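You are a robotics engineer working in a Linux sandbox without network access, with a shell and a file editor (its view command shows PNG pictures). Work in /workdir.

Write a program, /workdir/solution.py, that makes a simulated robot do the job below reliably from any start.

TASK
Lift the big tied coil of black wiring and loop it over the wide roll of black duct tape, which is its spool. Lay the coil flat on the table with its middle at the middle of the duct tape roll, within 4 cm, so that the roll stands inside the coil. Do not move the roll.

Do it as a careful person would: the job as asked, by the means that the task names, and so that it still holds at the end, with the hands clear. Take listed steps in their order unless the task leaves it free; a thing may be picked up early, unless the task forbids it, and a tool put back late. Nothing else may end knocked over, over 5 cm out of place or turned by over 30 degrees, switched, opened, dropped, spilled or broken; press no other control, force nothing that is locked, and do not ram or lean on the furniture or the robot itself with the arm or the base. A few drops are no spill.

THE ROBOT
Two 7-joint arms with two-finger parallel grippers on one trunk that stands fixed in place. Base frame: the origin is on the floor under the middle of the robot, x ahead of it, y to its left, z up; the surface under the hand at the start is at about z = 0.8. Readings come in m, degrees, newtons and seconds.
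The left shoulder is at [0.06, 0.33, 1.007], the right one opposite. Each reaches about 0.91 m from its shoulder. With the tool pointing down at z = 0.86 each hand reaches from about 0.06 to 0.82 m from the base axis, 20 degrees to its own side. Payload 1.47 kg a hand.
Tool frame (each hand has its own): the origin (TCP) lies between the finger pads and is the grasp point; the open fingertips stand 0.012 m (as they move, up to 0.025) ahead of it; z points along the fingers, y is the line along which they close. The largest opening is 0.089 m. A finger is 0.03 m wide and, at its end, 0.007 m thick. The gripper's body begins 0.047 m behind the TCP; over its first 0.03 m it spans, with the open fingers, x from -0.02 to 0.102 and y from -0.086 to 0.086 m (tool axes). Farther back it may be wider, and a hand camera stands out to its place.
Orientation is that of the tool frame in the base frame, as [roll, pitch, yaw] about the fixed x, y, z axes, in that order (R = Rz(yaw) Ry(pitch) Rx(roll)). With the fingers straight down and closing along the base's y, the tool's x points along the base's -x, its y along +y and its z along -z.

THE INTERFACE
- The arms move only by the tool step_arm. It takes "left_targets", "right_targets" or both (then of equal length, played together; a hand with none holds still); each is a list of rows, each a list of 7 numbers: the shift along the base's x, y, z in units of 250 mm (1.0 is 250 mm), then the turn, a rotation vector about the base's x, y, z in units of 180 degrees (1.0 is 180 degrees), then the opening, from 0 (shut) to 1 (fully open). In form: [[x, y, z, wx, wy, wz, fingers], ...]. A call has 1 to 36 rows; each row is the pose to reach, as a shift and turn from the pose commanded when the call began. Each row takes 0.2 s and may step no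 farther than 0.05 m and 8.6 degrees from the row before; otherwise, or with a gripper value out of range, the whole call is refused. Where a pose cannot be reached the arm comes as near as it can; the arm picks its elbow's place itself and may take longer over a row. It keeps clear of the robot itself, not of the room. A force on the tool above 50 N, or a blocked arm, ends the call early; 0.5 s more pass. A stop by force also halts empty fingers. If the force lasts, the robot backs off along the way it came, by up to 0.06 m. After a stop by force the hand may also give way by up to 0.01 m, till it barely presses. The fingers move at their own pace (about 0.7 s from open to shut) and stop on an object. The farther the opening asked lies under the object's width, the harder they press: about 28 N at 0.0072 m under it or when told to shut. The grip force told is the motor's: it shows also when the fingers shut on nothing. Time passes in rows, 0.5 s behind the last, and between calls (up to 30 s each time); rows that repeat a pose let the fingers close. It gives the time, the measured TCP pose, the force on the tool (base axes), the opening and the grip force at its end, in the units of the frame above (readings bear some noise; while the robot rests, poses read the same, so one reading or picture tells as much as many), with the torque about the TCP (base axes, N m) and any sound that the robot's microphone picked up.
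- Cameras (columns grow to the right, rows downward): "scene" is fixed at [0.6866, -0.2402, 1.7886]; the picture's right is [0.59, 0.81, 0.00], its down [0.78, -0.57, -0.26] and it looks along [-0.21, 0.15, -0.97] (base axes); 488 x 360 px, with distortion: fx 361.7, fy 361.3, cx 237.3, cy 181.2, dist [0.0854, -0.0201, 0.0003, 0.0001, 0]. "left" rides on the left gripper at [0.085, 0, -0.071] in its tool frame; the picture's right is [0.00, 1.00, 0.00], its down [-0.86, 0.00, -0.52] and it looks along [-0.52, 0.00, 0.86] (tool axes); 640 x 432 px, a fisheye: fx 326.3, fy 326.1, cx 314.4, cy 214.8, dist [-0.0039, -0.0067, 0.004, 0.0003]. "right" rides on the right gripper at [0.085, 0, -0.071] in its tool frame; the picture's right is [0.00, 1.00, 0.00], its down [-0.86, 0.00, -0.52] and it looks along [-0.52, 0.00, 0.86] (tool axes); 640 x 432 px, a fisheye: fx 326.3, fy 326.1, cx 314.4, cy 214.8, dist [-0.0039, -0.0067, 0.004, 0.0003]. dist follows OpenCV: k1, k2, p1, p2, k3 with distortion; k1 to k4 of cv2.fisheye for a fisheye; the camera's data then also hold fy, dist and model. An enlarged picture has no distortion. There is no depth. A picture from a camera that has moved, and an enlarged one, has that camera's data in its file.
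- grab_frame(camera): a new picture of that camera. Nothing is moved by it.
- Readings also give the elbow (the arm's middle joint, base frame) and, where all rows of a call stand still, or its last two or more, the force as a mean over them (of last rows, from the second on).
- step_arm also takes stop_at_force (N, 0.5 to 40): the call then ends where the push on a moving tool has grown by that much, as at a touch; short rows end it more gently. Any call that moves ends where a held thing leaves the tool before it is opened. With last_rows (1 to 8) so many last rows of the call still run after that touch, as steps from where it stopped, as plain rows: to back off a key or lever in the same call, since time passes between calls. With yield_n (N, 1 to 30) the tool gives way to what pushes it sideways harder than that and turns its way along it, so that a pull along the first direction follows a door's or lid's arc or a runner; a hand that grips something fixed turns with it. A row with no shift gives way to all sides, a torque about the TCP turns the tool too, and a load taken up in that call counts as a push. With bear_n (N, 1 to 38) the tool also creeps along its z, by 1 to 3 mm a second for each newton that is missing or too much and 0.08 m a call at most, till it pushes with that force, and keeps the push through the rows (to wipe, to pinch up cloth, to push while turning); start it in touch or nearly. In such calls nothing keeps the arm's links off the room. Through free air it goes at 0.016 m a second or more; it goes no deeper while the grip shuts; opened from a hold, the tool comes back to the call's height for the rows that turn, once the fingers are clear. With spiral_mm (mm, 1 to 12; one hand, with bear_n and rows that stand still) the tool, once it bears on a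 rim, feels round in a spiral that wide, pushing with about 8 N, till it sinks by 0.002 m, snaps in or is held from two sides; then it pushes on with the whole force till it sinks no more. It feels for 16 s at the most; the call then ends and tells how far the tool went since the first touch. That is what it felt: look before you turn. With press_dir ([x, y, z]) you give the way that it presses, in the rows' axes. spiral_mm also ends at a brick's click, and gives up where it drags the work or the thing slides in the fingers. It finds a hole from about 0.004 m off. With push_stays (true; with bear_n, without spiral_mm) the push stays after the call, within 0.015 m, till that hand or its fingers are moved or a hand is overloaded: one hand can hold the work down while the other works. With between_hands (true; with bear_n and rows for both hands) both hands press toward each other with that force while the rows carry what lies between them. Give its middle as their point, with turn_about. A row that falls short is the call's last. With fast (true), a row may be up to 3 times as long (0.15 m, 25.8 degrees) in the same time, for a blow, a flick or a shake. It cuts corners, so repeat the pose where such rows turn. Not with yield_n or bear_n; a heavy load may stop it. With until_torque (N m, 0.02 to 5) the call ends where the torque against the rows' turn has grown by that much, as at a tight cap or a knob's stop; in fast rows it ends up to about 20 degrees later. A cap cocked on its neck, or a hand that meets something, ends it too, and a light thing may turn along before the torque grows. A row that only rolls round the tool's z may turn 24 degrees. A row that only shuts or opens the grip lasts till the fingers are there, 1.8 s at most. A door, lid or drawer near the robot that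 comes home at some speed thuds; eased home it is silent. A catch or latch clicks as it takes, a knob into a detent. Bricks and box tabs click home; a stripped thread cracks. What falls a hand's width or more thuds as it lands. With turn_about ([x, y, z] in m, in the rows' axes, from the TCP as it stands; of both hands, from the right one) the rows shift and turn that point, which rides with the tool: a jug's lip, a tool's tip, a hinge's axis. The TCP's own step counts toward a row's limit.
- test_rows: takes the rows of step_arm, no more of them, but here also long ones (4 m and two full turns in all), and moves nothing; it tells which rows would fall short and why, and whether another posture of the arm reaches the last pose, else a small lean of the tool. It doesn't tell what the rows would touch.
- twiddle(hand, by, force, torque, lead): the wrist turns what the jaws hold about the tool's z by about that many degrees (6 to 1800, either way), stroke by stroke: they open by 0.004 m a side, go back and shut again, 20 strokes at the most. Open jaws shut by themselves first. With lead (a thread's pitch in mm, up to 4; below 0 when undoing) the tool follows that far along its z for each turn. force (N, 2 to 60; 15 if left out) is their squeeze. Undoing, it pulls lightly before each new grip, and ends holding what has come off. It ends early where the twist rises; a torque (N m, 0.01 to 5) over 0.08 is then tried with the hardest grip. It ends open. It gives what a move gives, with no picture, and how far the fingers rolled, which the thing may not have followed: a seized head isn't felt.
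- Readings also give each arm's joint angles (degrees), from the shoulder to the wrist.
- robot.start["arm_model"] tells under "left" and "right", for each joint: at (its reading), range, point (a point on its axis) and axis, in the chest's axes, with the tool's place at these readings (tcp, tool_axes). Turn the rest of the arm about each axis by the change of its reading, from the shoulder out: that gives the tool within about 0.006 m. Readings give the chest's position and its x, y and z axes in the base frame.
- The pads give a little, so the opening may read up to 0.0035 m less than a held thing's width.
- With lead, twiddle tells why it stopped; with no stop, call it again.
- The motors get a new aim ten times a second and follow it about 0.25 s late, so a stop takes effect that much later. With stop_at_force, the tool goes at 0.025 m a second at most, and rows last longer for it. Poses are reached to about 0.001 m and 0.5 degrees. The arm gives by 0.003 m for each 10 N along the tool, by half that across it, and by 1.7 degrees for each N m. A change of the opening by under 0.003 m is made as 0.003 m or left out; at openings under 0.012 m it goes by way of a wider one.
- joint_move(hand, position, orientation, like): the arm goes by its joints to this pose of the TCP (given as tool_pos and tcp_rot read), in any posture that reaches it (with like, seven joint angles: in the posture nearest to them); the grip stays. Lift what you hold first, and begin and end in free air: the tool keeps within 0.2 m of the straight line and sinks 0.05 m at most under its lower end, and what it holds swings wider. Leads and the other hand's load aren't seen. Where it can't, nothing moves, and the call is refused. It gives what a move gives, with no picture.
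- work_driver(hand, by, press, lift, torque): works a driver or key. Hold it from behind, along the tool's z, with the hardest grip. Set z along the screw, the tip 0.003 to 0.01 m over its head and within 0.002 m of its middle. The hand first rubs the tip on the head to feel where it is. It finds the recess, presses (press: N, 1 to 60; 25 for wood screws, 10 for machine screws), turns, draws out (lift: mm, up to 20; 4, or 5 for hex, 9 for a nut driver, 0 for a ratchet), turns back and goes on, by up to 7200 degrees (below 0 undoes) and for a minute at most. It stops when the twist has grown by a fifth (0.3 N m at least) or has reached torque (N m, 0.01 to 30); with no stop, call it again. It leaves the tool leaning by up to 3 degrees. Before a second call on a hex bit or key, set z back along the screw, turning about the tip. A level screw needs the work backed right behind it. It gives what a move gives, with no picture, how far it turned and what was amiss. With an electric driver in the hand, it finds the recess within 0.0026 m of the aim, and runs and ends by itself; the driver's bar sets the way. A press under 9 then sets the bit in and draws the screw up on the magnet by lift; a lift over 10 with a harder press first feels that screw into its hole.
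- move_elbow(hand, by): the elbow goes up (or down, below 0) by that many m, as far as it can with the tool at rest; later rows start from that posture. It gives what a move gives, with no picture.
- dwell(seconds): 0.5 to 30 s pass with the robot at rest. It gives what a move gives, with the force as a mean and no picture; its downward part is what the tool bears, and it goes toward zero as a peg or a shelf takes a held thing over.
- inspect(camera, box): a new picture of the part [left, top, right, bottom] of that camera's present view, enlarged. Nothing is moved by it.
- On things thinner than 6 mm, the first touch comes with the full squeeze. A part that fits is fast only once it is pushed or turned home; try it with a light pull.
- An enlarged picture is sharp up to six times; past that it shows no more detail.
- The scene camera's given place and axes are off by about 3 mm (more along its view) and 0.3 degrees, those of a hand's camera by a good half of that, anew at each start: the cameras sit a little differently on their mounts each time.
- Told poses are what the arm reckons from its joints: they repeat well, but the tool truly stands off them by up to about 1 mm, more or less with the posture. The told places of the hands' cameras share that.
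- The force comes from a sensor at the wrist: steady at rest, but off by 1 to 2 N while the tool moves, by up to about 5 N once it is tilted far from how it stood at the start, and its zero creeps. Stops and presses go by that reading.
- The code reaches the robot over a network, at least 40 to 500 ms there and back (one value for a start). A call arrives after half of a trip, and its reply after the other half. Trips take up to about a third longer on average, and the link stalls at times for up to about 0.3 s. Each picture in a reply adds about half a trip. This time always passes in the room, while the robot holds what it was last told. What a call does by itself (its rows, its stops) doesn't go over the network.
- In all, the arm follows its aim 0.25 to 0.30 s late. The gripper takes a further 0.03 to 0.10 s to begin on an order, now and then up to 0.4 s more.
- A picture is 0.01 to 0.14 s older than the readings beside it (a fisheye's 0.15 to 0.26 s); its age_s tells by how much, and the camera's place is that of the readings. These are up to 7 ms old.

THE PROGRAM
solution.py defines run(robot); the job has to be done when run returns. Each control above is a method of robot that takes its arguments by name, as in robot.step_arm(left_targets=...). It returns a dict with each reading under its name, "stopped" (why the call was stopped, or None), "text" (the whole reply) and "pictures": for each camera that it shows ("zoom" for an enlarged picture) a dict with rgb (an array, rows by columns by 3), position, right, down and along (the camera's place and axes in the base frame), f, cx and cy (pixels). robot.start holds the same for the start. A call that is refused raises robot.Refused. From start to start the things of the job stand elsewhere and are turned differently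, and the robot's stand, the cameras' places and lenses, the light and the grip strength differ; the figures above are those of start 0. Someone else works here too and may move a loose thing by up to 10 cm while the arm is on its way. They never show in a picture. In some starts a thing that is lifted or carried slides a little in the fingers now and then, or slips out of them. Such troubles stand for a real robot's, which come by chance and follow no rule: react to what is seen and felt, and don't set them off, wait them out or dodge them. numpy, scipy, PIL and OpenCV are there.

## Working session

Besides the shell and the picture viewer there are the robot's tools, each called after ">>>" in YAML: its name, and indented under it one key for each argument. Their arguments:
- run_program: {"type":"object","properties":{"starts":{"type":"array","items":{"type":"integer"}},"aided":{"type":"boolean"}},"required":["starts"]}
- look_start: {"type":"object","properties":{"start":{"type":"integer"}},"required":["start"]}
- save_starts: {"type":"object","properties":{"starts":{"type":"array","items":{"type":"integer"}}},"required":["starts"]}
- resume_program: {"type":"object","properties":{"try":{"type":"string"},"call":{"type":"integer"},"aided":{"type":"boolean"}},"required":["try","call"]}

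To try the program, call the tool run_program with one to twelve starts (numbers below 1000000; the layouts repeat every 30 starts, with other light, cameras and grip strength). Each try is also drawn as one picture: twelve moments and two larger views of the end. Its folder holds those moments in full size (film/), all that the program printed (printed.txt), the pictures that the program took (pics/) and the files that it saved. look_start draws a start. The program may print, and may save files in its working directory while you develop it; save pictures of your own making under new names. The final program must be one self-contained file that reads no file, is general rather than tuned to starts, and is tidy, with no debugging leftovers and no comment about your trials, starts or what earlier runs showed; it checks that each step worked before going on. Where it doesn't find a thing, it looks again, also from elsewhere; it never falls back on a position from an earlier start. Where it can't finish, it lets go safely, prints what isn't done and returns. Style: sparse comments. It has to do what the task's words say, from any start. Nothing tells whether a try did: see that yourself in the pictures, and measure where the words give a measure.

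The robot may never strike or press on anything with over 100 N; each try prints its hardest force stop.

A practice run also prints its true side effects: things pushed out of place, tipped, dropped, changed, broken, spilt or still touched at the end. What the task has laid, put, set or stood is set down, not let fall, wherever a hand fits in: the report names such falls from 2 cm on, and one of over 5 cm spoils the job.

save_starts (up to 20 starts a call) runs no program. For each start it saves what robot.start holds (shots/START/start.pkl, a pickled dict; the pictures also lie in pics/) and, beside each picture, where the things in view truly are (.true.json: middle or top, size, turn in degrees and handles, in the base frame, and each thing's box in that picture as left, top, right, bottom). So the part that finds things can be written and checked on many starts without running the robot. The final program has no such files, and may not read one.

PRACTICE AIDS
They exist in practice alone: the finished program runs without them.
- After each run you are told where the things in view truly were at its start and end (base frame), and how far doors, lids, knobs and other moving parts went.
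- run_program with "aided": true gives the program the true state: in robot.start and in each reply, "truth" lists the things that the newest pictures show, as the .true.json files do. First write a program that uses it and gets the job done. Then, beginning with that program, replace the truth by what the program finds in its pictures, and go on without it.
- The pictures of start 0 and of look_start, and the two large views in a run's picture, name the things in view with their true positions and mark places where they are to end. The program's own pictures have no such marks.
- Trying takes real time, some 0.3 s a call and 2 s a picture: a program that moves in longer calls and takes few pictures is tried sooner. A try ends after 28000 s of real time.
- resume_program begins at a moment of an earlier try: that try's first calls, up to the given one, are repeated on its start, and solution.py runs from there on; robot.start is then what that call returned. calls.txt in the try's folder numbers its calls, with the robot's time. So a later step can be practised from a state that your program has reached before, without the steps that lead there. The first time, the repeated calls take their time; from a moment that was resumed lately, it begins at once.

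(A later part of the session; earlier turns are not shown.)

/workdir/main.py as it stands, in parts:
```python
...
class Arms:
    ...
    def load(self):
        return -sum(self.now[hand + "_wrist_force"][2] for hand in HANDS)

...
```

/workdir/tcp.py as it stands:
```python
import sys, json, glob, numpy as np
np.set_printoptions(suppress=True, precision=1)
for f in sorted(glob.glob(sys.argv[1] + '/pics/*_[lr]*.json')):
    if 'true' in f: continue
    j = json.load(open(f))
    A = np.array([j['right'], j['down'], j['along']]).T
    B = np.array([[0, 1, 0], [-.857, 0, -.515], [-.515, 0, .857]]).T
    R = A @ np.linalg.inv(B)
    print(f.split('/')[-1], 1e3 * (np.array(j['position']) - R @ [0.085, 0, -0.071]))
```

View /workdir/runs/023_start1200/film.png

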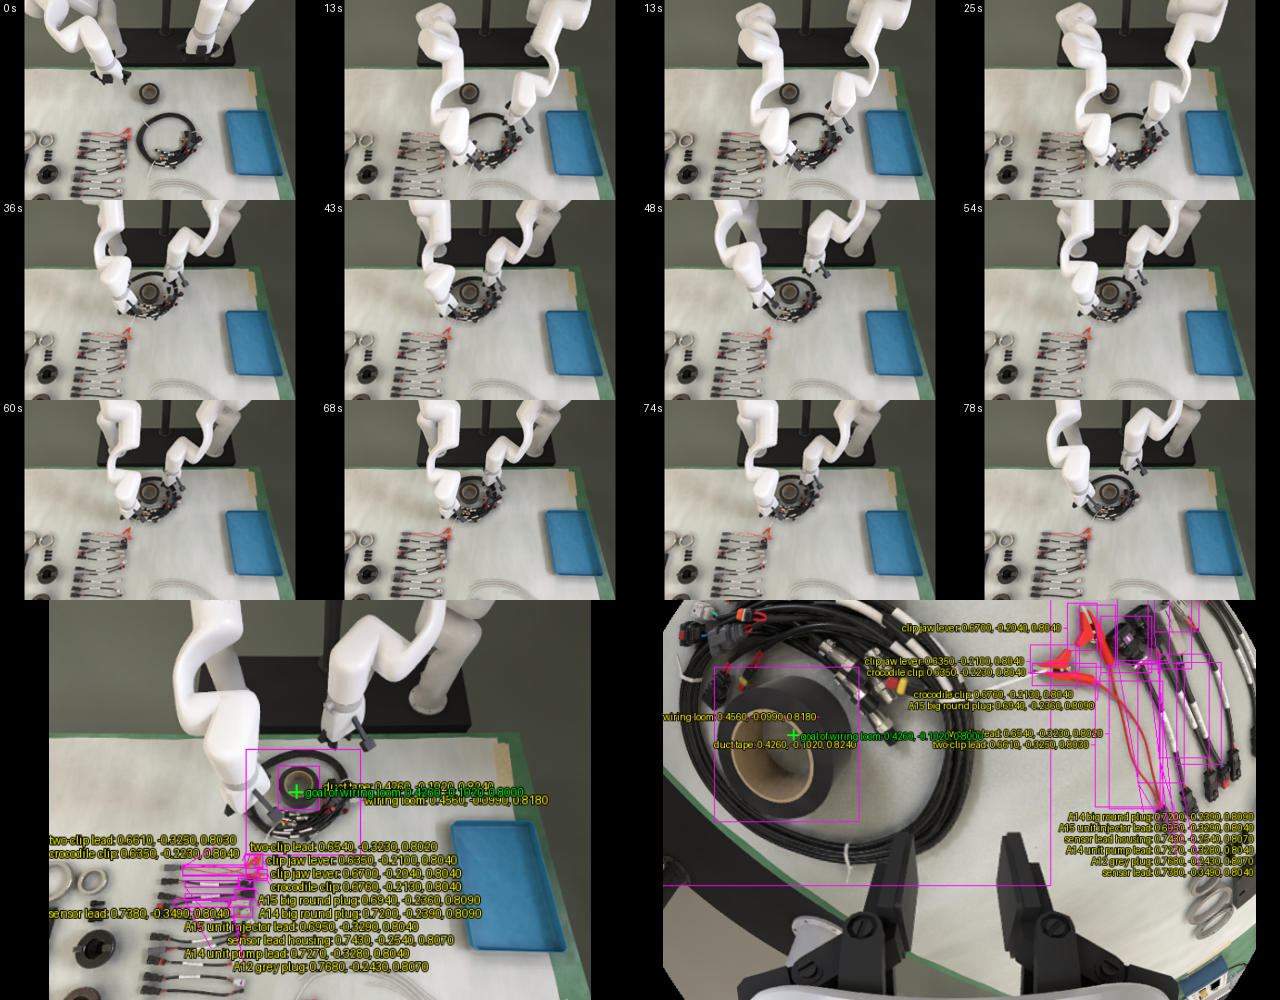

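>>> run_program:
  starts: [60011,60042,60073,60104,60135,60166,60198,60229,60260,60291,60323,60354]
  aided: false

```text
start 60011: the program ran to its end; ended at 47 s after 30 calls; force stops 0; side effects: none; picture: runs/024_start60011/film.png
truly, at the start (base frame, m): wiring loom middle [0.7, -0.045, 0.818], turned -90.0 degrees; table edge strip top [0.37, -0.4, 0.8], turned -90.0 degrees; duct tape middle [0.408, 0.042, 0.824], turned -90.0 degrees; clip jaw lever middle [0.635, -0.26, 0.804], turned to -0.0 degrees (shut 0.0, open 26.0); crocodile clip middle [0.635, -0.273, 0.804], turned -90.0 degrees; clip jaw lever middle [0.669, -0.254, 0.804], turned to -0.0 degrees (shut 0.0, open 26.0); crocodile clip middle [0.676, -0.263, 0.804], turned -90.0 degrees; A15 big round plug middle [0.694, -0.286, 0.809], turned 5.0 degrees; two-clip lead middle [0.654, -0.373, 0.802]; two-clip lead middle [0.661, -0.375, 0.803]; A14 big round plug middle [0.72, -0.289, 0.809], turned -1.0 degrees; A15 unit injector lead middle [0.695, -0.379, 0.804]; sensor lead housing middle [0.743, -0.304, 0.807], turned -4.0 degrees; A12 grey plug middle [0.768, -0.293, 0.807], turned 20.0 degrees; A14 unit pump lead middle [0.727, -0.378, 0.804]; two-clip lead housing middle [0.651, -0.484, 0.808], turned -179.0 degrees
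truly, at the end (base frame, m): wiring loom middle [0.438, 0.048, 0.818], turned -90.0 degrees; table edge strip top [0.37, -0.4, 0.8], turned -90.0 degrees; duct tape middle [0.408, 0.042, 0.824], turned -90.0 degrees; clip jaw lever middle [0.635, -0.26, 0.804], turned to -0.0 degrees (shut 0.0, open 26.0); crocodile clip middle [0.635, -0.273, 0.804], turned -90.0 degrees; clip jaw lever middle [0.669, -0.254, 0.804], turned to -0.0 degrees (shut 0.0, open 26.0); crocodile clip middle [0.676, -0.263, 0.804], turned -90.0 degrees; A15 big round plug middle [0.694, -0.286, 0.809], turned 5.0 degrees; A14 big round plug middle [0.72, -0.289, 0.809], turned -1.0 degrees; sensor lead housing middle [0.743, -0.304, 0.807], turned -4.0 degrees; A12 grey plug middle [0.768, -0.293, 0.807], turned 20.0 degrees; two-clip lead middle [0.654, -0.373, 0.802]; two-clip lead middle [0.661, -0.375, 0.803]; A11 pale grey plug middle [0.797, -0.279, 0.807], turned 29.0 degrees; A15 unit injector lead middle [0.695, -0.379, 0.804]; A10 orange-sealed plug middle [0.82, -0.285, 0.806], turned 21.0 degrees
truly, parts that move: clip jaw lever turns from 0 (shut) to 26 (open) degrees: -0 at the start, -0 to -0 on the way, -0 at the end; clip jaw lever turns from 0 (shut) to 26 (open) degrees: -0 at the start, -0 to -0 on the way, -0 at the end
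Done: the coil lies flat around the roll, their middles 3.0 cm apart.

start 60042: the program ran to its end; ended at 45 s after 30 calls; force stops 0; side effects: none; picture: runs/024_start60042/film.png
truly, at the start (base frame, m): wiring loom middle [0.75, 0.055, 0.818], turned -90.0 degrees; table edge strip top [0.42, -0.3, 0.8], turned -90.0 degrees; duct tape middle [0.465, -0.017, 0.824], turned -90.0 degrees; clip jaw lever middle [0.685, -0.16, 0.804], turned to -0.0 degrees (shut 0.0, open 26.0); crocodile clip middle [0.685, -0.173, 0.804], turned -90.0 degrees; clip jaw lever middle [0.72, -0.154, 0.804], turned to -0.0 degrees (shut 0.0, open 26.0); crocodile clip middle [0.726, -0.163, 0.804], turned -90.0 degrees; two-clip lead middle [0.704, -0.273, 0.802]; two-clip lead middle [0.711, -0.275, 0.803]; A15 big round plug middle [0.744, -0.186, 0.809], turned 5.0 degrees; A14 big round plug middle [0.77, -0.189, 0.809], turned -1.0 degrees; A15 unit injector lead middle [0.745, -0.279, 0.804]; two-clip lead housing middle [0.701, -0.384, 0.808], turned -179.0 degrees; sensor lead housing middle [0.793, -0.204, 0.807], turned -4.0 degrees; A14 unit pump lead middle [0.777, -0.278, 0.804]; A12 grey plug middle [0.818, -0.193, 0.807], turned 20.0 degrees
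truly, at the end (base frame, m): wiring loom middle [0.495, -0.012, 0.818], turned -90.0 degrees; table edge strip top [0.42, -0.3, 0.8], turned -90.0 degrees; duct tape middle [0.465, -0.017, 0.824], turned -90.0 degrees; clip jaw lever middle [0.685, -0.16, 0.804], turned to -0.0 degrees (shut 0.0, open 26.0); crocodile clip middle [0.685, -0.173, 0.804], turned -90.0 degrees; clip jaw lever middle [0.72, -0.154, 0.804], turned to -0.0 degrees (shut 0.0, open 26.0); crocodile clip middle [0.726, -0.163, 0.804], turned -90.0 degrees; A15 big round plug middle [0.744, -0.186, 0.809], turned 5.0 degrees; two-clip lead middle [0.704, -0.273, 0.802]; A14 big round plug middle [0.77, -0.189, 0.809], turned -1.0 degrees; two-clip lead middle [0.711, -0.275, 0.803]; sensor lead housing middle [0.793, -0.204, 0.807], turned -4.0 degrees; A15 unit injector lead middle [0.745, -0.279, 0.804]; A12 grey plug middle [0.818, -0.193, 0.807], turned 20.0 degrees; A14 unit pump lead middle [0.777, -0.278, 0.804]; A11 pale grey plug middle [0.847, -0.179, 0.807], turned 29.0 degrees
truly, parts that move: clip jaw lever turns from 0 (shut) to 26 (open) degrees: -0 at the start, -0 to -0 on the way, -0 at the end; clip jaw lever turns from 0 (shut) to 26 (open) degrees: -0 at the start, -0 to -0 on the way, -0 at the end
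Done: the coil lies flat around the roll, their middles 2.9 cm apart.

start 60073: the program ran to its end; ended at 74 s after 50 calls; force stops 0; side effects: none; picture: runs/024_start60073/film.png
truly, at the start (base frame, m): wiring loom middle [0.7, 0.005, 0.818], turned -90.0 degrees; table edge strip top [0.37, -0.35, 0.8], turned -90.0 degrees; duct tape middle [0.408, -0.061, 0.824], turned -90.0 degrees; clip jaw lever middle [0.635, -0.21, 0.804], turned to -0.0 degrees (shut 0.0, open 26.0); crocodile clip middle [0.635, -0.223, 0.804], turned -90.0 degrees; clip jaw lever middle [0.67, -0.204, 0.804], turned to -0.0 degrees (shut 0.0, open 26.0); crocodile clip middle [0.676, -0.213, 0.804], turned -90.0 degrees; two-clip lead middle [0.654, -0.323, 0.802]; A15 big round plug middle [0.694, -0.236, 0.809], turned 5.0 degrees; two-clip lead middle [0.661, -0.325, 0.803]; A14 big round plug middle [0.72, -0.239, 0.809], turned -1.0 degrees; A15 unit injector lead middle [0.695, -0.329, 0.804]; sensor lead housing middle [0.743, -0.254, 0.807], turned -4.0 degrees; two-clip lead housing middle [0.651, -0.434, 0.808], turned -179.0 degrees; A14 unit pump lead middle [0.727, -0.328, 0.804]; A12 grey plug middle [0.768, -0.243, 0.807], turned 20.0 degrees
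truly, at the end (base frame, m): wiring loom middle [0.438, -0.057, 0.818], turned -92.0 degrees; table edge strip top [0.37, -0.35, 0.8], turned -90.0 degrees; duct tape middle [0.408, -0.061, 0.824], turned -90.0 degrees; clip jaw lever middle [0.635, -0.21, 0.804], turned to -0.0 degrees (shut 0.0, open 26.0); crocodile clip middle [0.635, -0.223, 0.804], turned -90.0 degrees; clip jaw lever middle [0.67, -0.204, 0.804], turned to -0.0 degrees (shut 0.0, open 26.0); crocodile clip middle [0.676, -0.213, 0.804], turned -90.0 degrees; A15 big round plug middle [0.694, -0.236, 0.809], turned 5.0 degrees; two-clip lead middle [0.654, -0.323, 0.802]; A14 big round plug middle [0.72, -0.239, 0.809], turned -1.0 degrees; two-clip lead middle [0.661, -0.325, 0.803]; sensor lead housing middle [0.743, -0.254, 0.807], turned -4.0 degrees; A15 unit injector lead middle [0.695, -0.329, 0.804]; A12 grey plug middle [0.768, -0.243, 0.807], turned 20.0 degrees; A14 unit pump lead middle [0.727, -0.328, 0.804]; A11 pale grey plug middle [0.797, -0.229, 0.807], turned 29.0 degrees
truly, parts that move: clip jaw lever turns from 0 (shut) to 26 (open) degrees: -0 at the start, -0 to -0 on the way, -0 at the end; clip jaw lever turns from 0 (shut) to 26 (open) degrees: -0 at the start, -0 to -0 on the way, -0 at the end
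Setting the coil down: the left hand has no hold on the coil.
Done: the coil lies flat around the roll, their middles 3.0 cm apart.

start 60104: the program ran to its end; ended at 51 s after 30 calls; force stops 0; side effects: none; picture: runs/024_start60104/film.png
truly, at the start (base frame, m): wiring loom middle [0.75, 0.005, 0.818], turned -90.0 degrees; table edge strip top [0.42, -0.35, 0.8], turned -90.0 degrees; duct tape middle [0.461, -0.081, 0.824], turned -90.0 degrees; crocodile clip middle [0.685, -0.223, 0.804], turned -90.0 degrees; clip jaw lever middle [0.685, -0.21, 0.804], turned to -0.0 degrees (shut 0.0, open 26.0); two-clip lead middle [0.704, -0.323, 0.802]; clip jaw lever middle [0.72, -0.204, 0.804], turned to -0.0 degrees (shut 0.0, open 26.0); two-clip lead middle [0.711, -0.325, 0.803]; crocodile clip middle [0.726, -0.213, 0.804], turned -90.0 degrees; A15 big round plug middle [0.744, -0.236, 0.809], turned 5.0 degrees; A15 unit injector lead middle [0.745, -0.329, 0.804]; two-clip lead housing middle [0.701, -0.434, 0.808], turned -179.0 degrees
truly, at the end (base frame, m): wiring loom middle [0.491, -0.076, 0.818], turned -90.0 degrees; table edge strip top [0.42, -0.35, 0.8], turned -90.0 degrees; duct tape middle [0.461, -0.081, 0.824], turned -90.0 degrees; clip jaw lever middle [0.685, -0.21, 0.804], turned to -0.0 degrees (shut 0.0, open 26.0); crocodile clip middle [0.685, -0.223, 0.804], turned -90.0 degrees; clip jaw lever middle [0.72, -0.204, 0.804], turned to -0.0 degrees (shut 0.0, open 26.0); crocodile clip middle [0.726, -0.213, 0.804], turned -90.0 degrees; A15 big round plug middle [0.744, -0.236, 0.809], turned 5.0 degrees; two-clip lead middle [0.704, -0.323, 0.802]; two-clip lead middle [0.711, -0.325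, 0.803]; A14 big round plug middle [0.77, -0.239, 0.809], turned -1.0 degrees; A15 unit injector lead middle [0.745, -0.329, 0.804]; sensor lead housing middle [0.793, -0.254, 0.807], turned -4.0 degrees; A12 grey plug middle [0.818, -0.243, 0.807], turned 20.0 degrees; A14 unit pump lead middle [0.777, -0.328, 0.804]; sensor lead middle [0.788, -0.349, 0.804]
truly, parts that move: clip jaw lever turns from 0 (shut) to 26 (open) degrees: -0 at the start, -0 to -0 on the way, -0 at the end; clip jaw lever turns from 0 (shut) to 26 (open) degrees: -0 at the start, -0 to -0 on the way, -0 at the end
Done: the coil lies flat around the roll, their middles 2.9 cm apart.

start 60135: the program ran to its end; ended at 73 s after 50 calls; force stops 0; side effects: none; picture: runs/024_start60135/film.png
truly, at the start (base frame, m): wiring loom middle [0.7, 0.005, 0.818], turned -90.0 degrees; table edge strip top [0.37, -0.35, 0.8], turned -90.0 degrees; duct tape middle [0.428, -0.104, 0.824], turned -90.0 degrees; clip jaw lever middle [0.635, -0.21, 0.804], turned to -0.0 degrees (shut 0.0, open 26.0); crocodile clip middle [0.635, -0.223, 0.804], turned -90.0 degrees; clip jaw lever middle [0.67, -0.204, 0.804], turned to -0.0 degrees (shut 0.0, open 26.0); crocodile clip middle [0.676, -0.213, 0.804], turned -90.0 degrees; A15 big round plug middle [0.694, -0.236, 0.809], turned 5.0 degrees; two-clip lead middle [0.654, -0.323, 0.802]
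truly, at the end (base frame, m): wiring loom middle [0.46, -0.097, 0.818], turned -89.0 degrees; table edge strip top [0.37, -0.35, 0.8], turned -90.0 degrees; clip jaw lever middle [0.635, -0.21, 0.804], turned to -0.0 degrees (shut 0.0, open 26.0); crocodile clip middle [0.635, -0.223, 0.804], turned -90.0 degrees; duct tape middle [0.428, -0.104, 0.824], turned -90.0 degrees; clip jaw lever middle [0.67, -0.204, 0.804], turned to -0.0 degrees (shut 0.0, open 26.0); crocodile clip middle [0.676, -0.213, 0.804], turned -90.0 degrees; A15 big round plug middle [0.694, -0.236, 0.809], turned 5.0 degrees; two-clip lead middle [0.654, -0.323, 0.802]; two-clip lead middle [0.661, -0.325, 0.803]; A14 big round plug middle [0.72, -0.239, 0.809], turned -1.0 degrees; A15 unit injector lead middle [0.695, -0.329, 0.804]; sensor lead housing middle [0.743, -0.254, 0.807], turned -4.0 degrees; A14 unit pump lead middle [0.727, -0.328, 0.804]; A12 grey plug middle [0.768, -0.243, 0.807], turned 20.0 degrees; sensor lead middle [0.738, -0.349, 0.804]
truly, parts that move: clip jaw lever turns from 0 (shut) to 26 (open) degrees: -0 at the start, -0 to -0 on the way, -0 at the end; clip jaw lever turns from 0 (shut) to 26 (open) degrees: -0 at the start, -0 to -0 on the way, -0 at the end
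Setting the coil down: the right hand has no hold on the coil.
Setting the coil down: the coil met something on its way.
Done: the coil lies flat around the roll, their middles 3.2 cm apart.

start 60166: the program ran to its end; ended at 52 s after 30 calls; force stops 0; side effects: none; picture: runs/024_start60166/film.png
truly, at the start (base frame, m): wiring loom middle [0.65, 0.005, 0.818], turned -90.0 degrees; table edge strip top [0.32, -0.35, 0.8], turned -90.0 degrees; duct tape middle [0.378, 0.115, 0.824], turned -90.0 degrees; clip jaw lever middle [0.585, -0.21, 0.804], turned to -0.0 degrees (shut 0.0, open 26.0); crocodile clip middle [0.585, -0.223, 0.804], turned -90.0 degrees; clip jaw lever middle [0.62, -0.204, 0.804], turned to -0.0 degrees (shut 0.0, open 26.0); crocodile clip middle [0.626, -0.213, 0.804], turned -90.0 degrees; kit tray middle [0.64, 0.42, 0.817], turned -90.0 degrees; A15 big round plug middle [0.644, -0.236, 0.809], turned 5.0 degrees; A14 big round plug middle [0.67, -0.239, 0.809], turned -1.0 degrees; two-clip lead middle [0.604, -0.323, 0.802]; two-clip lead middle [0.611, -0.325, 0.803]
truly, at the end (base frame, m): wiring loom middle [0.407, 0.121, 0.818], turned -89.0 degrees; table edge strip top [0.32, -0.35, 0.8], turned -90.0 degrees; duct tape middle [0.378, 0.115, 0.824], turned -90.0 degrees; clip jaw lever middle [0.585, -0.21, 0.804], turned to -0.0 degrees (shut 0.0, open 26.0); clip jaw lever middle [0.62, -0.204, 0.804], turned to -0.0 degrees (shut 0.0, open 26.0); crocodile clip middle [0.585, -0.223, 0.804], turned -90.0 degrees; crocodile clip middle [0.626, -0.213, 0.804], turned -90.0 degrees; A15 big round plug middle [0.644, -0.236, 0.809], turned 5.0 degrees; A14 big round plug middle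 [0.67, -0.239, 0.809], turned -1.0 degrees; sensor lead housing middle [0.693, -0.254, 0.807], turned -4.0 degrees; A12 grey plug middle [0.718, -0.243, 0.807], turned 20.0 degrees; A11 pale grey plug middle [0.747, -0.229, 0.807], turned 29.0 degrees; two-clip lead middle [0.604, -0.323, 0.802]; two-clip lead middle [0.611, -0.325, 0.803]; A15 unit injector lead middle [0.645, -0.329, 0.804]; A10 orange-sealed plug middle [0.77, -0.235, 0.806], turned 21.0 degrees
truly, parts that move: clip jaw lever turns from 0 (shut) to 26 (open) degrees: -0 at the start, -0 to -0 on the way, -0 at the end; clip jaw lever turns from 0 (shut) to 26 (open) degrees: -0 at the start, -0 to -0 on the way, -0 at the end
Done: the coil lies flat around the roll, their middles 2.9 cm apart.

start 60198: the program ran to its end; ended at 345 s after 259 calls; force stops 1, the hardest at 58 N; side effects: none; picture: runs/024_start60198/film.png
truly, at the start (base frame, m): wiring loom middle [0.7, 0.005, 0.818], turned -90.0 degrees; table edge strip top [0.37, -0.35, 0.8], turned -90.0 degrees; duct tape middle [0.417, -0.15, 0.824], turned -90.0 degrees; crocodile clip middle [0.635, -0.223, 0.804], turned -90.0 degrees; clip jaw lever middle [0.635, -0.21, 0.804], turned to -0.0 degrees (shut 0.0, open 26.0); two-clip lead middle [0.654, -0.323, 0.802]; two-clip lead middle [0.661, -0.325, 0.803]; clip jaw lever middle [0.67, -0.204, 0.804], turned to -0.0 degrees (shut 0.0, open 26.0); crocodile clip middle [0.676, -0.213, 0.804], turned -90.0 degrees; two-clip lead housing middle [0.651, -0.434, 0.808], turned -179.0 degrees; A15 big round plug middle [0.694, -0.236, 0.809], turned 5.0 degrees; A15 unit injector lead middle [0.695, -0.329, 0.804]; A14 big round plug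 middle [0.72, -0.239, 0.809], turned -1.0 degrees; A15 lead housing middle [0.687, -0.428, 0.808], turned -180.0 degrees; A14 unit pump lead middle [0.727, -0.328, 0.804]; sensor lead housing middle [0.743, -0.254, 0.807], turned -4.0 degrees
truly, at the end (base frame, m): wiring loom middle [0.447, -0.148, 0.818], turned -98.0 degrees; table edge strip top [0.37, -0.35, 0.8], turned -90.0 degrees; duct tape middle [0.416, -0.151, 0.824], turned -89.0 degrees; crocodile clip middle [0.635, -0.223, 0.804], turned -90.0 degrees; clip jaw lever middle [0.635, -0.21, 0.804], turned to -0.0 degrees (shut 0.0, open 26.0); two-clip lead middle [0.654, -0.323, 0.802]; two-clip lead middle [0.661, -0.325, 0.803]; clip jaw lever middle [0.67, -0.204, 0.804], turned to -0.0 degrees (shut 0.0, open 26.0); crocodile clip middle [0.676, -0.213, 0.804], turned -90.0 degrees; A15 big round plug middle [0.694, -0.236, 0.809], turned 5.0 degrees; A15 unit injector lead middle [0.695, -0.329, 0.804]; A14 big round plug middle [0.72, -0.239, 0.809], turned -1.0 degrees; two-clip lead housing middle [0.651, -0.434, 0.808], turned -179.0 degrees; A14 unit pump lead middle [0.727, -0.328, 0.804]; sensor lead housing middle [0.743, -0.254, 0.807], turned -4.0 degrees; A15 lead housing middle [0.687, -0.428, 0.808], turned -180.0 degrees
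truly, parts that move: clip jaw lever turns from 0 (shut) to 26 (open) degrees: -0 at the start, -0 to -0 on the way, -0 at the end; clip jaw lever turns from 0 (shut) to 26 (open) degrees: -0 at the start, -0 to -0 on the way, -0 at the end
Setting the coil down: the left hand has no hold on the coil.
Setting the coil down: the right hand has no hold on the coil.
Setting the coil down: the left hand has no hold on the coil.
Setting the coil down: the left hand has no hold on the coil.
Setting the coil down: the coil could not be lined up with the roll.
Setting the coil down: the left hand has no hold on the coil.
Setting the coil down: the right hand has no hold on the coil.
Setting the coil down: the right hand has no hold on the coil.
Setting the coil down: the right hand has no hold on the coil.
Setting the coil down: the coil met something on its way.
Done: the coil lies flat around the roll, their middles 2.9 cm apart.

start 60229: the program ran to its end; ended at 48 s after 30 calls; force stops 0; side effects: none; picture: runs/024_start60229/film.png
truly, at the start (base frame, m): wiring loom middle [0.75, -0.044, 0.818], turned -90.0 degrees; table edge strip top [0.42, -0.4, 0.8], turned -90.0 degrees; duct tape middle [0.467, 0.013, 0.824], turned -90.0 degrees
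truly, at the end (base frame, m): wiring loom middle [0.495, 0.018, 0.818], turned -90.0 degrees; table edge strip top [0.42, -0.4, 0.8], turned -90.0 degrees; duct tape middle [0.467, 0.013, 0.824], turned -90.0 degrees; clip jaw lever middle [0.685, -0.26, 0.804], turned to -0.0 degrees (shut 0.0, open 26.0); crocodile clip middle [0.685, -0.273, 0.804], turned -90.0 degrees; clip jaw lever middle [0.72, -0.254, 0.804], turned to -0.0 degrees (shut 0.0, open 26.0); crocodile clip middle [0.726, -0.263, 0.804], turned -90.0 degrees; A15 big round plug middle [0.744, -0.286, 0.809], turned 5.0 degrees; A14 big round plug middle [0.77, -0.289, 0.809], turned -1.0 degrees; sensor lead housing middle [0.793, -0.304, 0.807], turned -4.0 degrees; A12 grey plug middle [0.818, -0.292, 0.807], turned 20.0 degrees; two-clip lead middle [0.704, -0.373, 0.802]; two-clip lead middle [0.711, -0.375, 0.803]; A11 pale grey plug middle [0.847, -0.279, 0.807], turned 29.0 degrees; A15 unit injector lead middle [0.745, -0.378, 0.804]; A14 unit pump lead middle [0.777, -0.378, 0.804]
truly, parts that move: clip jaw lever turns from 0 (shut) to 26 (open) degrees: -0 at the start, -0 to -0 on the way, -0 at the end; clip jaw lever turns from 0 (shut) to 26 (open) degrees: -0 at the start, -0 to -0 on the way, -0 at the end
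Done: the coil lies flat around the roll, their middles 2.8 cm apart.

start 60260: the program ran to its end; ended at 71 s after 56 calls; force stops 0; side effects: none; picture: runs/024_start60260/film.png
truly, at the start (base frame, m): wiring loom middle [0.693, -0.01, 0.818], turned 89.0 degrees; table edge strip top [0.37, -0.4, 0.8], turned -90.0 degrees; duct tape middle [0.448, -0.005, 0.824], turned -90.0 degrees; clip jaw lever middle [0.635, -0.26, 0.804], turned to -0.0 degrees (shut 0.0, open 26.0); crocodile clip middle [0.635, -0.273, 0.804], turned -90.0 degrees
truly, at the end (base frame, m): wiring loom middle [0.406, -0.015, 0.818], turned 91.0 degrees; table edge strip top [0.37, -0.4, 0.8], turned -90.0 degrees; duct tape middle [0.435, -0.009, 0.824], turned -83.0 degrees; clip jaw lever middle [0.635, -0.26, 0.804], turned to -0.0 degrees (shut 0.0, open 26.0); crocodile clip middle [0.635, -0.273, 0.804], turned -90.0 degrees; clip jaw lever middle [0.67, -0.254, 0.804], turned to -0.0 degrees (shut 0.0, open 26.0); crocodile clip middle [0.676, -0.263, 0.804], turned -90.0 degrees; A15 big round plug middle [0.694, -0.286, 0.809], turned 5.0 degrees; A14 big round plug middle [0.72, -0.289, 0.809], turned -1.0 degrees; two-clip lead middle [0.654, -0.373, 0.802]; sensor lead housing middle [0.743, -0.304, 0.807], turned -4.0 degrees; two-clip lead middle [0.661, -0.375, 0.803]; A12 grey plug middle [0.768, -0.292, 0.807], turned 20.0 degrees; A15 unit injector lead middle [0.695, -0.378, 0.804]; A11 pale grey plug middle [0.797, -0.279, 0.807], turned 29.0 degrees; A14 unit pump lead middle [0.727, -0.378, 0.804]
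truly, parts that move: clip jaw lever turns from 0 (shut) to 26 (open) degrees: -0 at the start, -0 to -0 on the way, -0 at the end; clip jaw lever turns from 0 (shut) to 26 (open) degrees: -0 at the start, -0 to -0 on the way, -0 at the end; clip jaw lever turns from 0 (shut) to 26 (open) degrees: -0 at the start, -0 to -0 on the way, -0 at the end
Setting the coil down: the left hand has no hold on the coil.
Done: the coil lies flat around the roll, their middles 3.0 cm apart.
The roll stands 1.7 cm from where it was.

start 60291: the program ran to its end; ended at 45 s after 30 calls; force stops 0; side effects: none; picture: runs/024_start60291/film.png
truly, at the start (base frame, m): wiring loom middle [0.7, -0.045, 0.818], turned -90.0 degrees; table edge strip top [0.37, -0.4, 0.8], turned -90.0 degrees; duct tape middle [0.415, -0.011, 0.824], turned -90.0 degrees; clip jaw lever middle [0.635, -0.26, 0.804], turned to -0.0 degrees (shut 0.0, open 26.0); crocodile clip middle [0.635, -0.273, 0.804], turned -90.0 degrees; clip jaw lever middle [0.669, -0.254, 0.804], turned to -0.0 degrees (shut 0.0, open 26.0); crocodile clip middle [0.676, -0.263, 0.804], turned -90.0 degrees; two-clip lead middle [0.654, -0.373, 0.802]; A15 big round plug middle [0.694, -0.286, 0.809], turned 5.0 degrees; two-clip lead middle [0.661, -0.375, 0.803]; A14 big round plug middle [0.72, -0.289, 0.809], turned -1.0 degrees; A15 unit injector lead middle [0.695, -0.379, 0.804]; sensor lead housing middle [0.743, -0.304, 0.807], turned -4.0 degrees; two-clip lead housing middle [0.651, -0.484, 0.808], turned -179.0 degrees; A14 unit pump lead middle [0.727, -0.378, 0.804]; A12 grey plug middle [0.768, -0.293, 0.807], turned 20.0 degrees
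truly, at the end (base frame, m): wiring loom middle [0.447, -0.008, 0.818], turned -90.0 degrees; table edge strip top [0.37, -0.4, 0.8], turned -90.0 degrees; duct tape middle [0.415, -0.011, 0.824], turned -90.0 degrees; clip jaw lever middle [0.635, -0.26, 0.804], turned to -0.0 degrees (shut 0.0, open 26.0); crocodile clip middle [0.635, -0.273, 0.804], turned -90.0 degrees; clip jaw lever middle [0.669, -0.254, 0.804], turned to -0.0 degrees (shut 0.0, open 26.0); crocodile clip middle [0.676, -0.263, 0.804], turned -90.0 degrees; A15 big round plug middle [0.694, -0.286, 0.809], turned 5.0 degrees; A14 big round plug middle [0.72, -0.289, 0.809], turned -1.0 degrees; sensor lead housing middle [0.743, -0.304, 0.807], turned -4.0 degrees; two-clip lead middle [0.654, -0.373, 0.802]; A12 grey plug middle [0.768, -0.293, 0.807], turned 20.0 degrees; two-clip lead middle [0.661, -0.375, 0.803]; A11 pale grey plug middle [0.797, -0.279, 0.807], turned 29.0 degrees; A15 unit injector lead middle [0.695, -0.379, 0.804]; A14 unit pump lead middle [0.727, -0.378, 0.804]
truly, parts that move: clip jaw lever turns from 0 (shut) to 26 (open) degrees: -0 at the start, -0 to -0 on the way, -0 at the end; clip jaw lever turns from 0 (shut) to 26 (open) degrees: -0 at the start, -0 to -0 on the way, -0 at the end
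Done: the coil lies flat around the roll, their middles 3.0 cm apart.

start 60323: the program ran to its end; ended at 87 s after 50 calls; force stops 0; side effects: none; picture: runs/024_start60323/film.png
truly, at the start (base frame, m): wiring loom middle [0.675, 0.009, 0.818], turned 90.0 degrees; table edge strip top [0.37, -0.35, 0.8], turned -90.0 degrees; duct tape middle [0.436, 0.068, 0.824], turned -90.0 degrees; clip jaw lever middle [0.635, -0.21, 0.804], turned to -0.0 degrees (shut 0.0, open 26.0); crocodile clip middle [0.635, -0.223, 0.804], turned -90.0 degrees; clip jaw lever middle [0.67, -0.204, 0.804], turned to -0.0 degrees (shut 0.0, open 26.0); crocodile clip middle [0.676, -0.213, 0.804], turned -90.0 degrees; A15 big round plug middle [0.694, -0.236, 0.809], turned 5.0 degrees; two-clip lead middle [0.654, -0.323, 0.802]; two-clip lead middle [0.661, -0.325, 0.803]; A14 big round plug middle [0.72, -0.239, 0.809], turned -1.0 degrees; A15 unit injector lead middle [0.695, -0.329, 0.804]; sensor lead housing middle [0.743, -0.254, 0.807], turned -4.0 degrees; A14 unit pump lead middle [0.727, -0.328, 0.804]; A12 grey plug middle [0.768, -0.243, 0.807], turned 20.0 degrees; two-clip lead housing middle [0.651, -0.434, 0.808], turned -179.0 degrees
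truly, at the end (base frame, m): wiring loom middle [0.407, 0.065, 0.818], turned 88.0 degrees; table edge strip top [0.37, -0.35, 0.8], turned -90.0 degrees; duct tape middle [0.436, 0.068, 0.824], turned -90.0 degrees; clip jaw lever middle [0.635, -0.21, 0.804], turned to -0.0 degrees (shut 0.0, open 26.0); crocodile clip middle [0.635, -0.223, 0.804], turned -90.0 degrees; clip jaw lever middle [0.67, -0.204, 0.804], turned to -0.0 degrees (shut 0.0, open 26.0); crocodile clip middle [0.676, -0.213, 0.804], turned -90.0 degrees; A15 big round plug middle [0.694, -0.236, 0.809], turned 5.0 degrees; A14 big round plug middle [0.72, -0.239, 0.809], turned -1.0 degrees; sensor lead housing middle [0.743, -0.254, 0.807], turned -4.0 degrees; two-clip lead middle [0.654, -0.323, 0.802]; A12 grey plug middle [0.768, -0.243, 0.807], turned 20.0 degrees; two-clip lead middle [0.661, -0.325, 0.803]; A11 pale grey plug middle [0.797, -0.229, 0.807], turned 29.0 degrees; A15 unit injector lead middle [0.695, -0.329, 0.804]; A14 unit pump lead middle [0.727, -0.328, 0.804]
truly, parts that move: clip jaw lever turns from 0 (shut) to 26 (open) degrees: -0 at the start, -0 to -0 on the way, -0 at the end; clip jaw lever turns from 0 (shut) to 26 (open) degrees: -0 at the start, -0 to -0 on the way, -0 at the end
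Setting the coil down: the right hand has no hold on the coil.
Done: the coil lies flat around the roll, their middles 3.0 cm apart.

start 60354: the program ran to its end; ended at 234 s after 150 calls; force stops 0; side effects: none; picture: runs/024_start60354/film.png
truly, at the start (base frame, m): wiring loom middle [0.7, 0.005, 0.818], turned -90.0 degrees; table edge strip top [0.37, -0.35, 0.8], turned -90.0 degrees; duct tape middle [0.424, -0.182, 0.824], turned -90.0 degrees; crocodile clip middle [0.635, -0.223, 0.804], turned -90.0 degrees; clip jaw lever middle [0.635, -0.21, 0.804], turned to -0.0 degrees (shut 0.0, open 26.0); two-clip lead middle [0.654, -0.323, 0.802]; clip jaw lever middle [0.67, -0.204, 0.804], turned to -0.0 degrees (shut 0.0, open 26.0); two-clip lead middle [0.661, -0.325, 0.803]; crocodile clip middle [0.676, -0.213, 0.804], turned -90.0 degrees; A15 big round plug middle [0.694, -0.236, 0.809], turned 5.0 degrees; A15 unit injector lead middle [0.695, -0.329, 0.804]; two-clip lead housing middle [0.651, -0.434, 0.808], turned -179.0 degrees; A14 big round plug middle [0.72, -0.239, 0.809], turned -1.0 degrees; A14 unit pump lead middle [0.727, -0.328, 0.804]; sensor lead housing middle [0.743, -0.254, 0.807], turned -4.0 degrees; A15 lead housing middle [0.687, -0.428, 0.808], turned -180.0 degrees
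truly, at the end (base frame, m): wiring loom middle [0.459, -0.178, 0.818], turned -93.0 degrees; table edge strip top [0.37, -0.35, 0.8], turned -90.0 degrees; duct tape middle [0.429, -0.181, 0.824], turned -88.0 degrees; crocodile clip middle [0.639, -0.226, 0.804], turned -86.0 degrees; two-clip lead middle [0.652, -0.323, 0.802]; clip jaw lever middle [0.638, -0.213, 0.804], turned to -0.0 degrees (shut 0.0, open 26.0); two-clip lead middle [0.665, -0.325, 0.803]; crocodile clip middle [0.677, -0.214, 0.804], turned -95.0 degrees; clip jaw lever middle [0.672, -0.204, 0.804], turned to -0.0 degrees (shut 0.0, open 26.0); A15 big round plug middle [0.695, -0.236, 0.809], turned 5.0 degrees; A15 unit injector lead middle [0.695, -0.329, 0.804]; two-clip lead housing middle [0.651, -0.434, 0.808], turned -179.0 degrees; A14 big round plug middle [0.72, -0.239, 0.809], turned -1.0 degrees; A14 unit pump lead middle [0.727, -0.328, 0.804]; A15 lead housing middle [0.687, -0.428, 0.808], turned -180.0 degrees; sensor lead housing middle [0.743, -0.254, 0.807], turned -4.0 degrees
truly, parts that move: clip jaw lever turns from 0 (shut) to 26 (open) degrees: -0 at the start, -0 to -0 on the way, -0 at the end; clip jaw lever turns from 0 (shut) to 26 (open) degrees: -0 at the start, -0 to -0 on the way, -0 at the end; clip jaw lever turns from 0 (shut) to 26 (open) degrees: -0 at the start, -0 to -0 on the way, -0 at the end; clip jaw lever turns from 0 (shut) to 26 (open) degrees: -0 at the start, -0 to -0 on the way, -0 at the end; clip jaw lever turns from 0 (shut) to 26 (open) degrees: -0 at the start, -0 to -0 on the way, -0 at the end; clip jaw lever turns from 0 (shut) to 26 (open) degrees: -0 at the start, -0 to -0 on the way, -0 at the end; clip jaw lever turns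 from 0 (shut) to 26 (open) degrees: -0 at the start, -0 to -0 on the way, -0 at the end; clip jaw lever turns from 0 (shut) to 26 (open) degrees: -0 at the start, -0 to -0 on the way, -0 at the end
Setting the coil down: the right hand has no hold on the coil.
Setting the coil down: the left hand has no hold on the coil.
Setting the coil down: the left hand has no hold on the coil.
Setting the coil down: the right hand has no hold on the coil.
Setting the coil down: the right hand has no hold on the coil.
Setting the coil down: the right hand has no hold on the coil.
Done: the coil lies flat around the roll, their middles 2.9 cm apart.
```

View /workdir/runs/024_start60198/film.png

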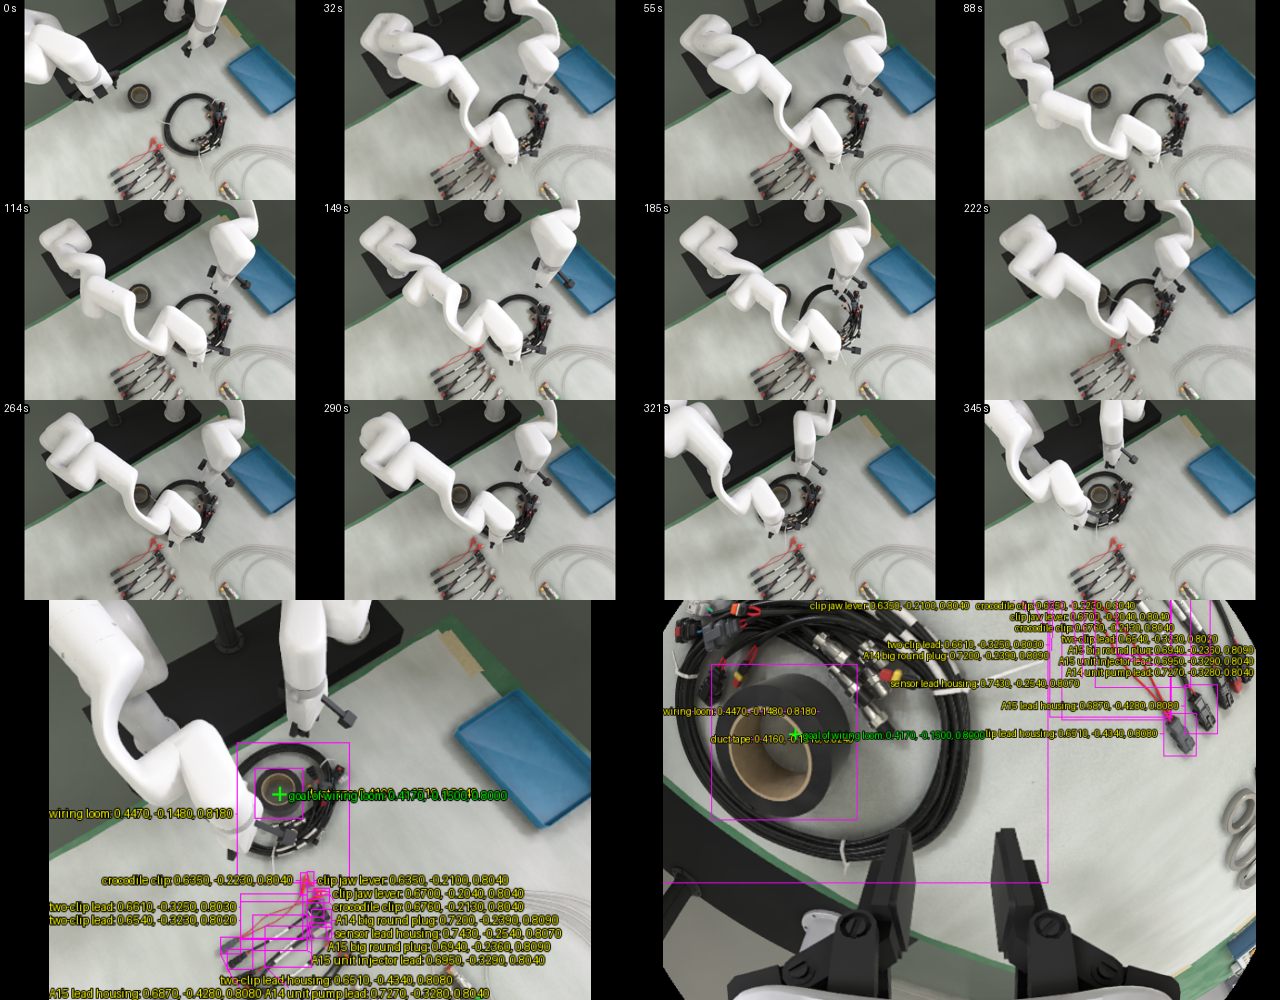

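```bash
cd /workdir && for s in 60198 60260 60354; do echo $s; grep -v grab runs/024_start$s/calls.txt | sed 's/ s step_arm//; s/ s dwell/D/; s/ /:/' | tr '\n' ' '; echo; done; python3 tcp.py runs/024_start60198 | sed 's/_left.json//; s/^.*_right.json//' | paste - - | tr -s ' '; echo;  python3 tcp.py runs/024_start60260 | sed 's/_left.json//; s/^.*_right.json//' | paste - - | tr -s ' '
```

```text
60198
1:6.4 2:8.7 3:12.0 4:13.1D 8:16.9 9:19.6 10:21.5 11:22.4 12:24.3 13:25.2 14:26.6 15:28.3 16:32.2 17:34.2 18:36.5 19:37.7D 23:43.8 24:45.0D 28:50.8 29:54.1 30:55.3D 34:59.0 35:61.7 36:63.6 37:64.5 38:66.3 39:67.2 40:68.5 41:70.9 42:71.5 43:75.7 44:77.6 45:81.4 46:82.5D 50:86.6 51:87.8D 55:91.6 56:94.3 57:96.2 58:97.1 59:99.2 60:100.0 61:101.5 62:103.5 63:107.6 64:110.3 65:112.6 66:113.8D 70:117.8 71:119.0D 75:122.7 76:125.4 77:127.2 78:128.1 79:129.8 80:130.7 81:132.8 82:134.6 83:138.8 84:139.9 85:143.7 86:144.8D 90:148.1 91:149.2D 95:153.4 96:154.6D 100:158.3 101:161.2 102:163.0 103:163.9 104:165.9 105:167.0 106:168.3 107:170.2 111:172.1 112:173.1 116:174.9 120:176.7 121:177.6 122:178.5 123:179.4 127:181.2 128:182.2 129:183.1 133:184.9 137:186.7 141:188.5 145:191.5 146:192.6 147:194.5 148:195.7D 152:200.1 153:201.2D 157:205.8 158:208.6 159:209.7D 163:213.3 164:216.0 165:218.1 166:220.2 167:221.5 168:223.2 169:226.8 170:228.7 171:231.0 172:232.4D 176:236.2 177:237.3D 181:240.9 182:243.6 183:245.7 184:247.8 185:249.3 186:251.2 187:254.7 188:255.8 189:257.9 190:259.0D 194:262.3 195:263.4D 199:266.6 200:269.3 201:271.4 202:273.5 203:274.8 204:276.7 205:280.4 206:281.4 207:283.9 208:285.1D 212:288.5 213:289.6D 217:292.9 218:295.6 219:297.5 220:298.4 221:300.4 222:301.3 223:302.6 224:304.5 228:310.6 229:312.8 230:313.9 231:315.6 232:316.8D 236:320.1 237:321.2D 241:324.0 242:326.7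 243:328.5 244:329.4 245:331.3 246:332.2 247:334.3 248:335.2 252:339.1 253:340.2 254:341.3 255:343.4 256:344.6D 
60260
1:6.2 2:8.6 3:11.8 4:12.8D 8:15.9 9:18.5 10:20.1 11:20.9 12:22.6 13:23.4 14:24.6 15:26.4 19:30.6 20:34.5 21:35.4 22:37.4 23:38.5D 27:41.4 28:42.4D 32:45.1 33:47.7 34:49.7 35:51.6 36:52.6 37:55.0 41:60.0 45:61.5 49:64.6 50:66.0 51:67.7 52:69.8 53:70.9D 
60354
1:6.3 2:8.7 3:11.4 4:12.6D 8:16.2 9:19.0 10:21.1 11:22.1 12:24.1 13:25.1 14:26.5 15:28.5 16:32.7 17:34.7 18:37.7 19:38.9D 23:45.4 24:46.7D 28:53.1 29:56.4 30:57.6D 34:61.8 35:64.6 36:66.5 37:67.5 38:69.4 39:70.3 40:71.7 41:73.7 45:78.9 46:82.5 47:83.6 48:85.6 49:86.8D 53:90.9 54:92.1D 58:95.7 59:98.5 60:100.6 61:102.8 62:104.2 63:106.0 64:109.7 65:110.9 66:113.1 67:114.3D 71:118.2 72:119.4D 76:123.1 77:125.8 78:128.0 79:130.2 80:131.7 81:134.0 82:137.4 83:138.7 84:141.1 85:142.3D 89:146.6 90:147.9D 94:151.4 95:155.0 96:157.1 97:159.3 98:160.7 99:162.6 100:165.2 101:166.6 102:168.5 103:169.8D 107:173.6 108:174.9D 112:178.3 113:181.1 114:183.2 115:185.4 116:186.8 117:188.9 118:192.1 119:193.3 120:195.4 121:196.7D 125:200.7 126:201.9D 130:205.6 131:208.4 132:210.6 133:212.8 134:214.1 135:215.9 139:222.6 143:227.0 144:228.2 145:229.3 146:231.7 147:232.9D 
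000 [ 442.2 135.4 1033.1]	 [ 414.4 -283.9 1084.4]
008 [594.9 114.5 892.9]	 [ 775.2 -104.8 896.9]
027 [595.3 116.5 968.7]	 [ 774.4 -101.9 960.8]
033 [ 549.8 240.3 1058.7]	 [ 550.5 -239.4 1060.7]
040 [608.9 123.7 893.2]	 [ 778.4 -101.8 897.7]
060 [606.8 126.2 968.6]	 [ 775.5 -101.7 970.6]
066 [605.9 126.8 893.8]	 [ 773.5 -101.3 897.3]
085 [606.3 125.4 968.7]	 [774.8 -99.3 970.1]
090 [618.8 137.5 893.9]	 [775.8 -99. 895.7]
108 [617.7 136.8 969. ]	 [775.9 -99.1 969.3]
113 [608.4 150.2 981.2]	 [ 763.8 -108. 977. ]
118 [618.6 133.7 893.4]	 [ 777.4 -100.3 897.1]
130 [618.9 133.1 891.2]	 [780.9 -97.9 893.5]
135 [601.8 123.4 892.4]	 [ 772.4 -101.9 894.1]
139 [596.6 119.9 894.1]	 [ 770.9 -101.8 892.9]
146 [575.8 100.3 895.6]	 [ 766.9 -106.1 892.8]
152 [557.8 92. 898. ]	 [ 761.7 -101.4 892. ]
156 [552.3 88. 898.5]	 [ 759.9 -101.6 892.3]
160 [546.2 83.8 898.8]	 [ 758.2 -101.1 892.1]
164 [540.6 78.9 900. ]	 [ 757. -100.7 892.1]
171 [532.9 77.1 961.8]	 [ 762.6 -102.8 955.7]
176 [ 534.7 134. 1015.1]	 [ 644.6 -137.7 1011.3]
182 [532.4 125.1 910.1]	 [ 655.9 -129.7 909.2]
196 [531.9 125.9 968.6]	 [ 653.8 -130.4 970.2]
201 [545.5 130.5 913.4]	 [ 655.4 -130.8 911.8]
215 [544.8 131.1 968.4]	 [ 652.6 -130.9 969.9]
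220 [544.7 131.9 913.2]	 [ 664. -125.4 911. ]
234 [543.3 131.9 968.5]	 [ 661.9 -126.3 970.6]
239 [541.2 130.3 893.1]	 [ 671. -121.6 894.8]
250 [541.1 130.7 890.9]	 [ 671.5 -121.8 892.1]
258 [406.2 7.6 968.7]	 [ 537.6 -244.7 970.4]
263 [397.3 5.2 893.5]	 [ 540.6 -239.5 895. ]
274 [397.1 5. 831.7]	 [ 540.1 -240.7 833.4]
282 [359.2 -24.2 968.9]	 [ 500.9 -269.4 970.5]

000 [ 355.7 163. 1117.4]	 [ 364.6 -141.3 1126. ]
008 [621.4 96.3 894.4]	 [ 798.2 -123.4 898.6]
021 [617.6 99. 891.3]	 [ 793.2 -120.9 896. ]
030 [490.8 95.2 969. ]	 [ 668.6 -125.6 970.7]
035 [488.7 92.6 940.5]	 [ 665.2 -125.5 905. ]
046 [483.1 92.1 884. ]	 [ 663.8 -126.3 886.2]
050 [325.7 89. 882.9]	 [ 505.9 -128.8 887. ]
054 [310.6 84.6 884. ]	 [ 490.5 -134. 887.1]
063 [327.8 94.6 969. ]	 [ 507.3 -124.4 970.1]
```

```bash
cd /workdir && cp main.py main_v5.py && cat > probe.py <<'EOF'
def run(robot):
    s = robot.start
    print(s["clock"], s["stopped"])
    for h in ("left", "right"):
        print(h, s[h+"_tool_pos"], s[h+"_tcp_rot"], s[h+"_wrist_force"], s[h+"_gripper_width"], s[h+"_grasp_force"], s[h+"_joint angles"], s[h+"_elbow"])
    print([l for l in s["text"].split("\n") if not l.startswith(("left_", "right_", "chest"))])
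EOF
cp probe.py solution.py; python3 - <<'EOF'
import pickle
s=pickle.load(open('/workdir/shots/0/start.pkl','rb'))
for h in ('left','right'): print(h, s['arm_model'][h]['range'])
EOF
```

```text
left [[-175.0, 175.0], [-116.0, 118.0], [-175.0, 175.0], [-3.0, 181.0], [-175.0, 175.0], [-95.0, 178.0], [-175.0, 175.0]]
right [[-175.0, 175.0], [-116.0, 118.0], [-175.0, 175.0], [-3.0, 181.0], [-175.0, 175.0], [-95.0, 178.0], [-175.0, 175.0]]
```

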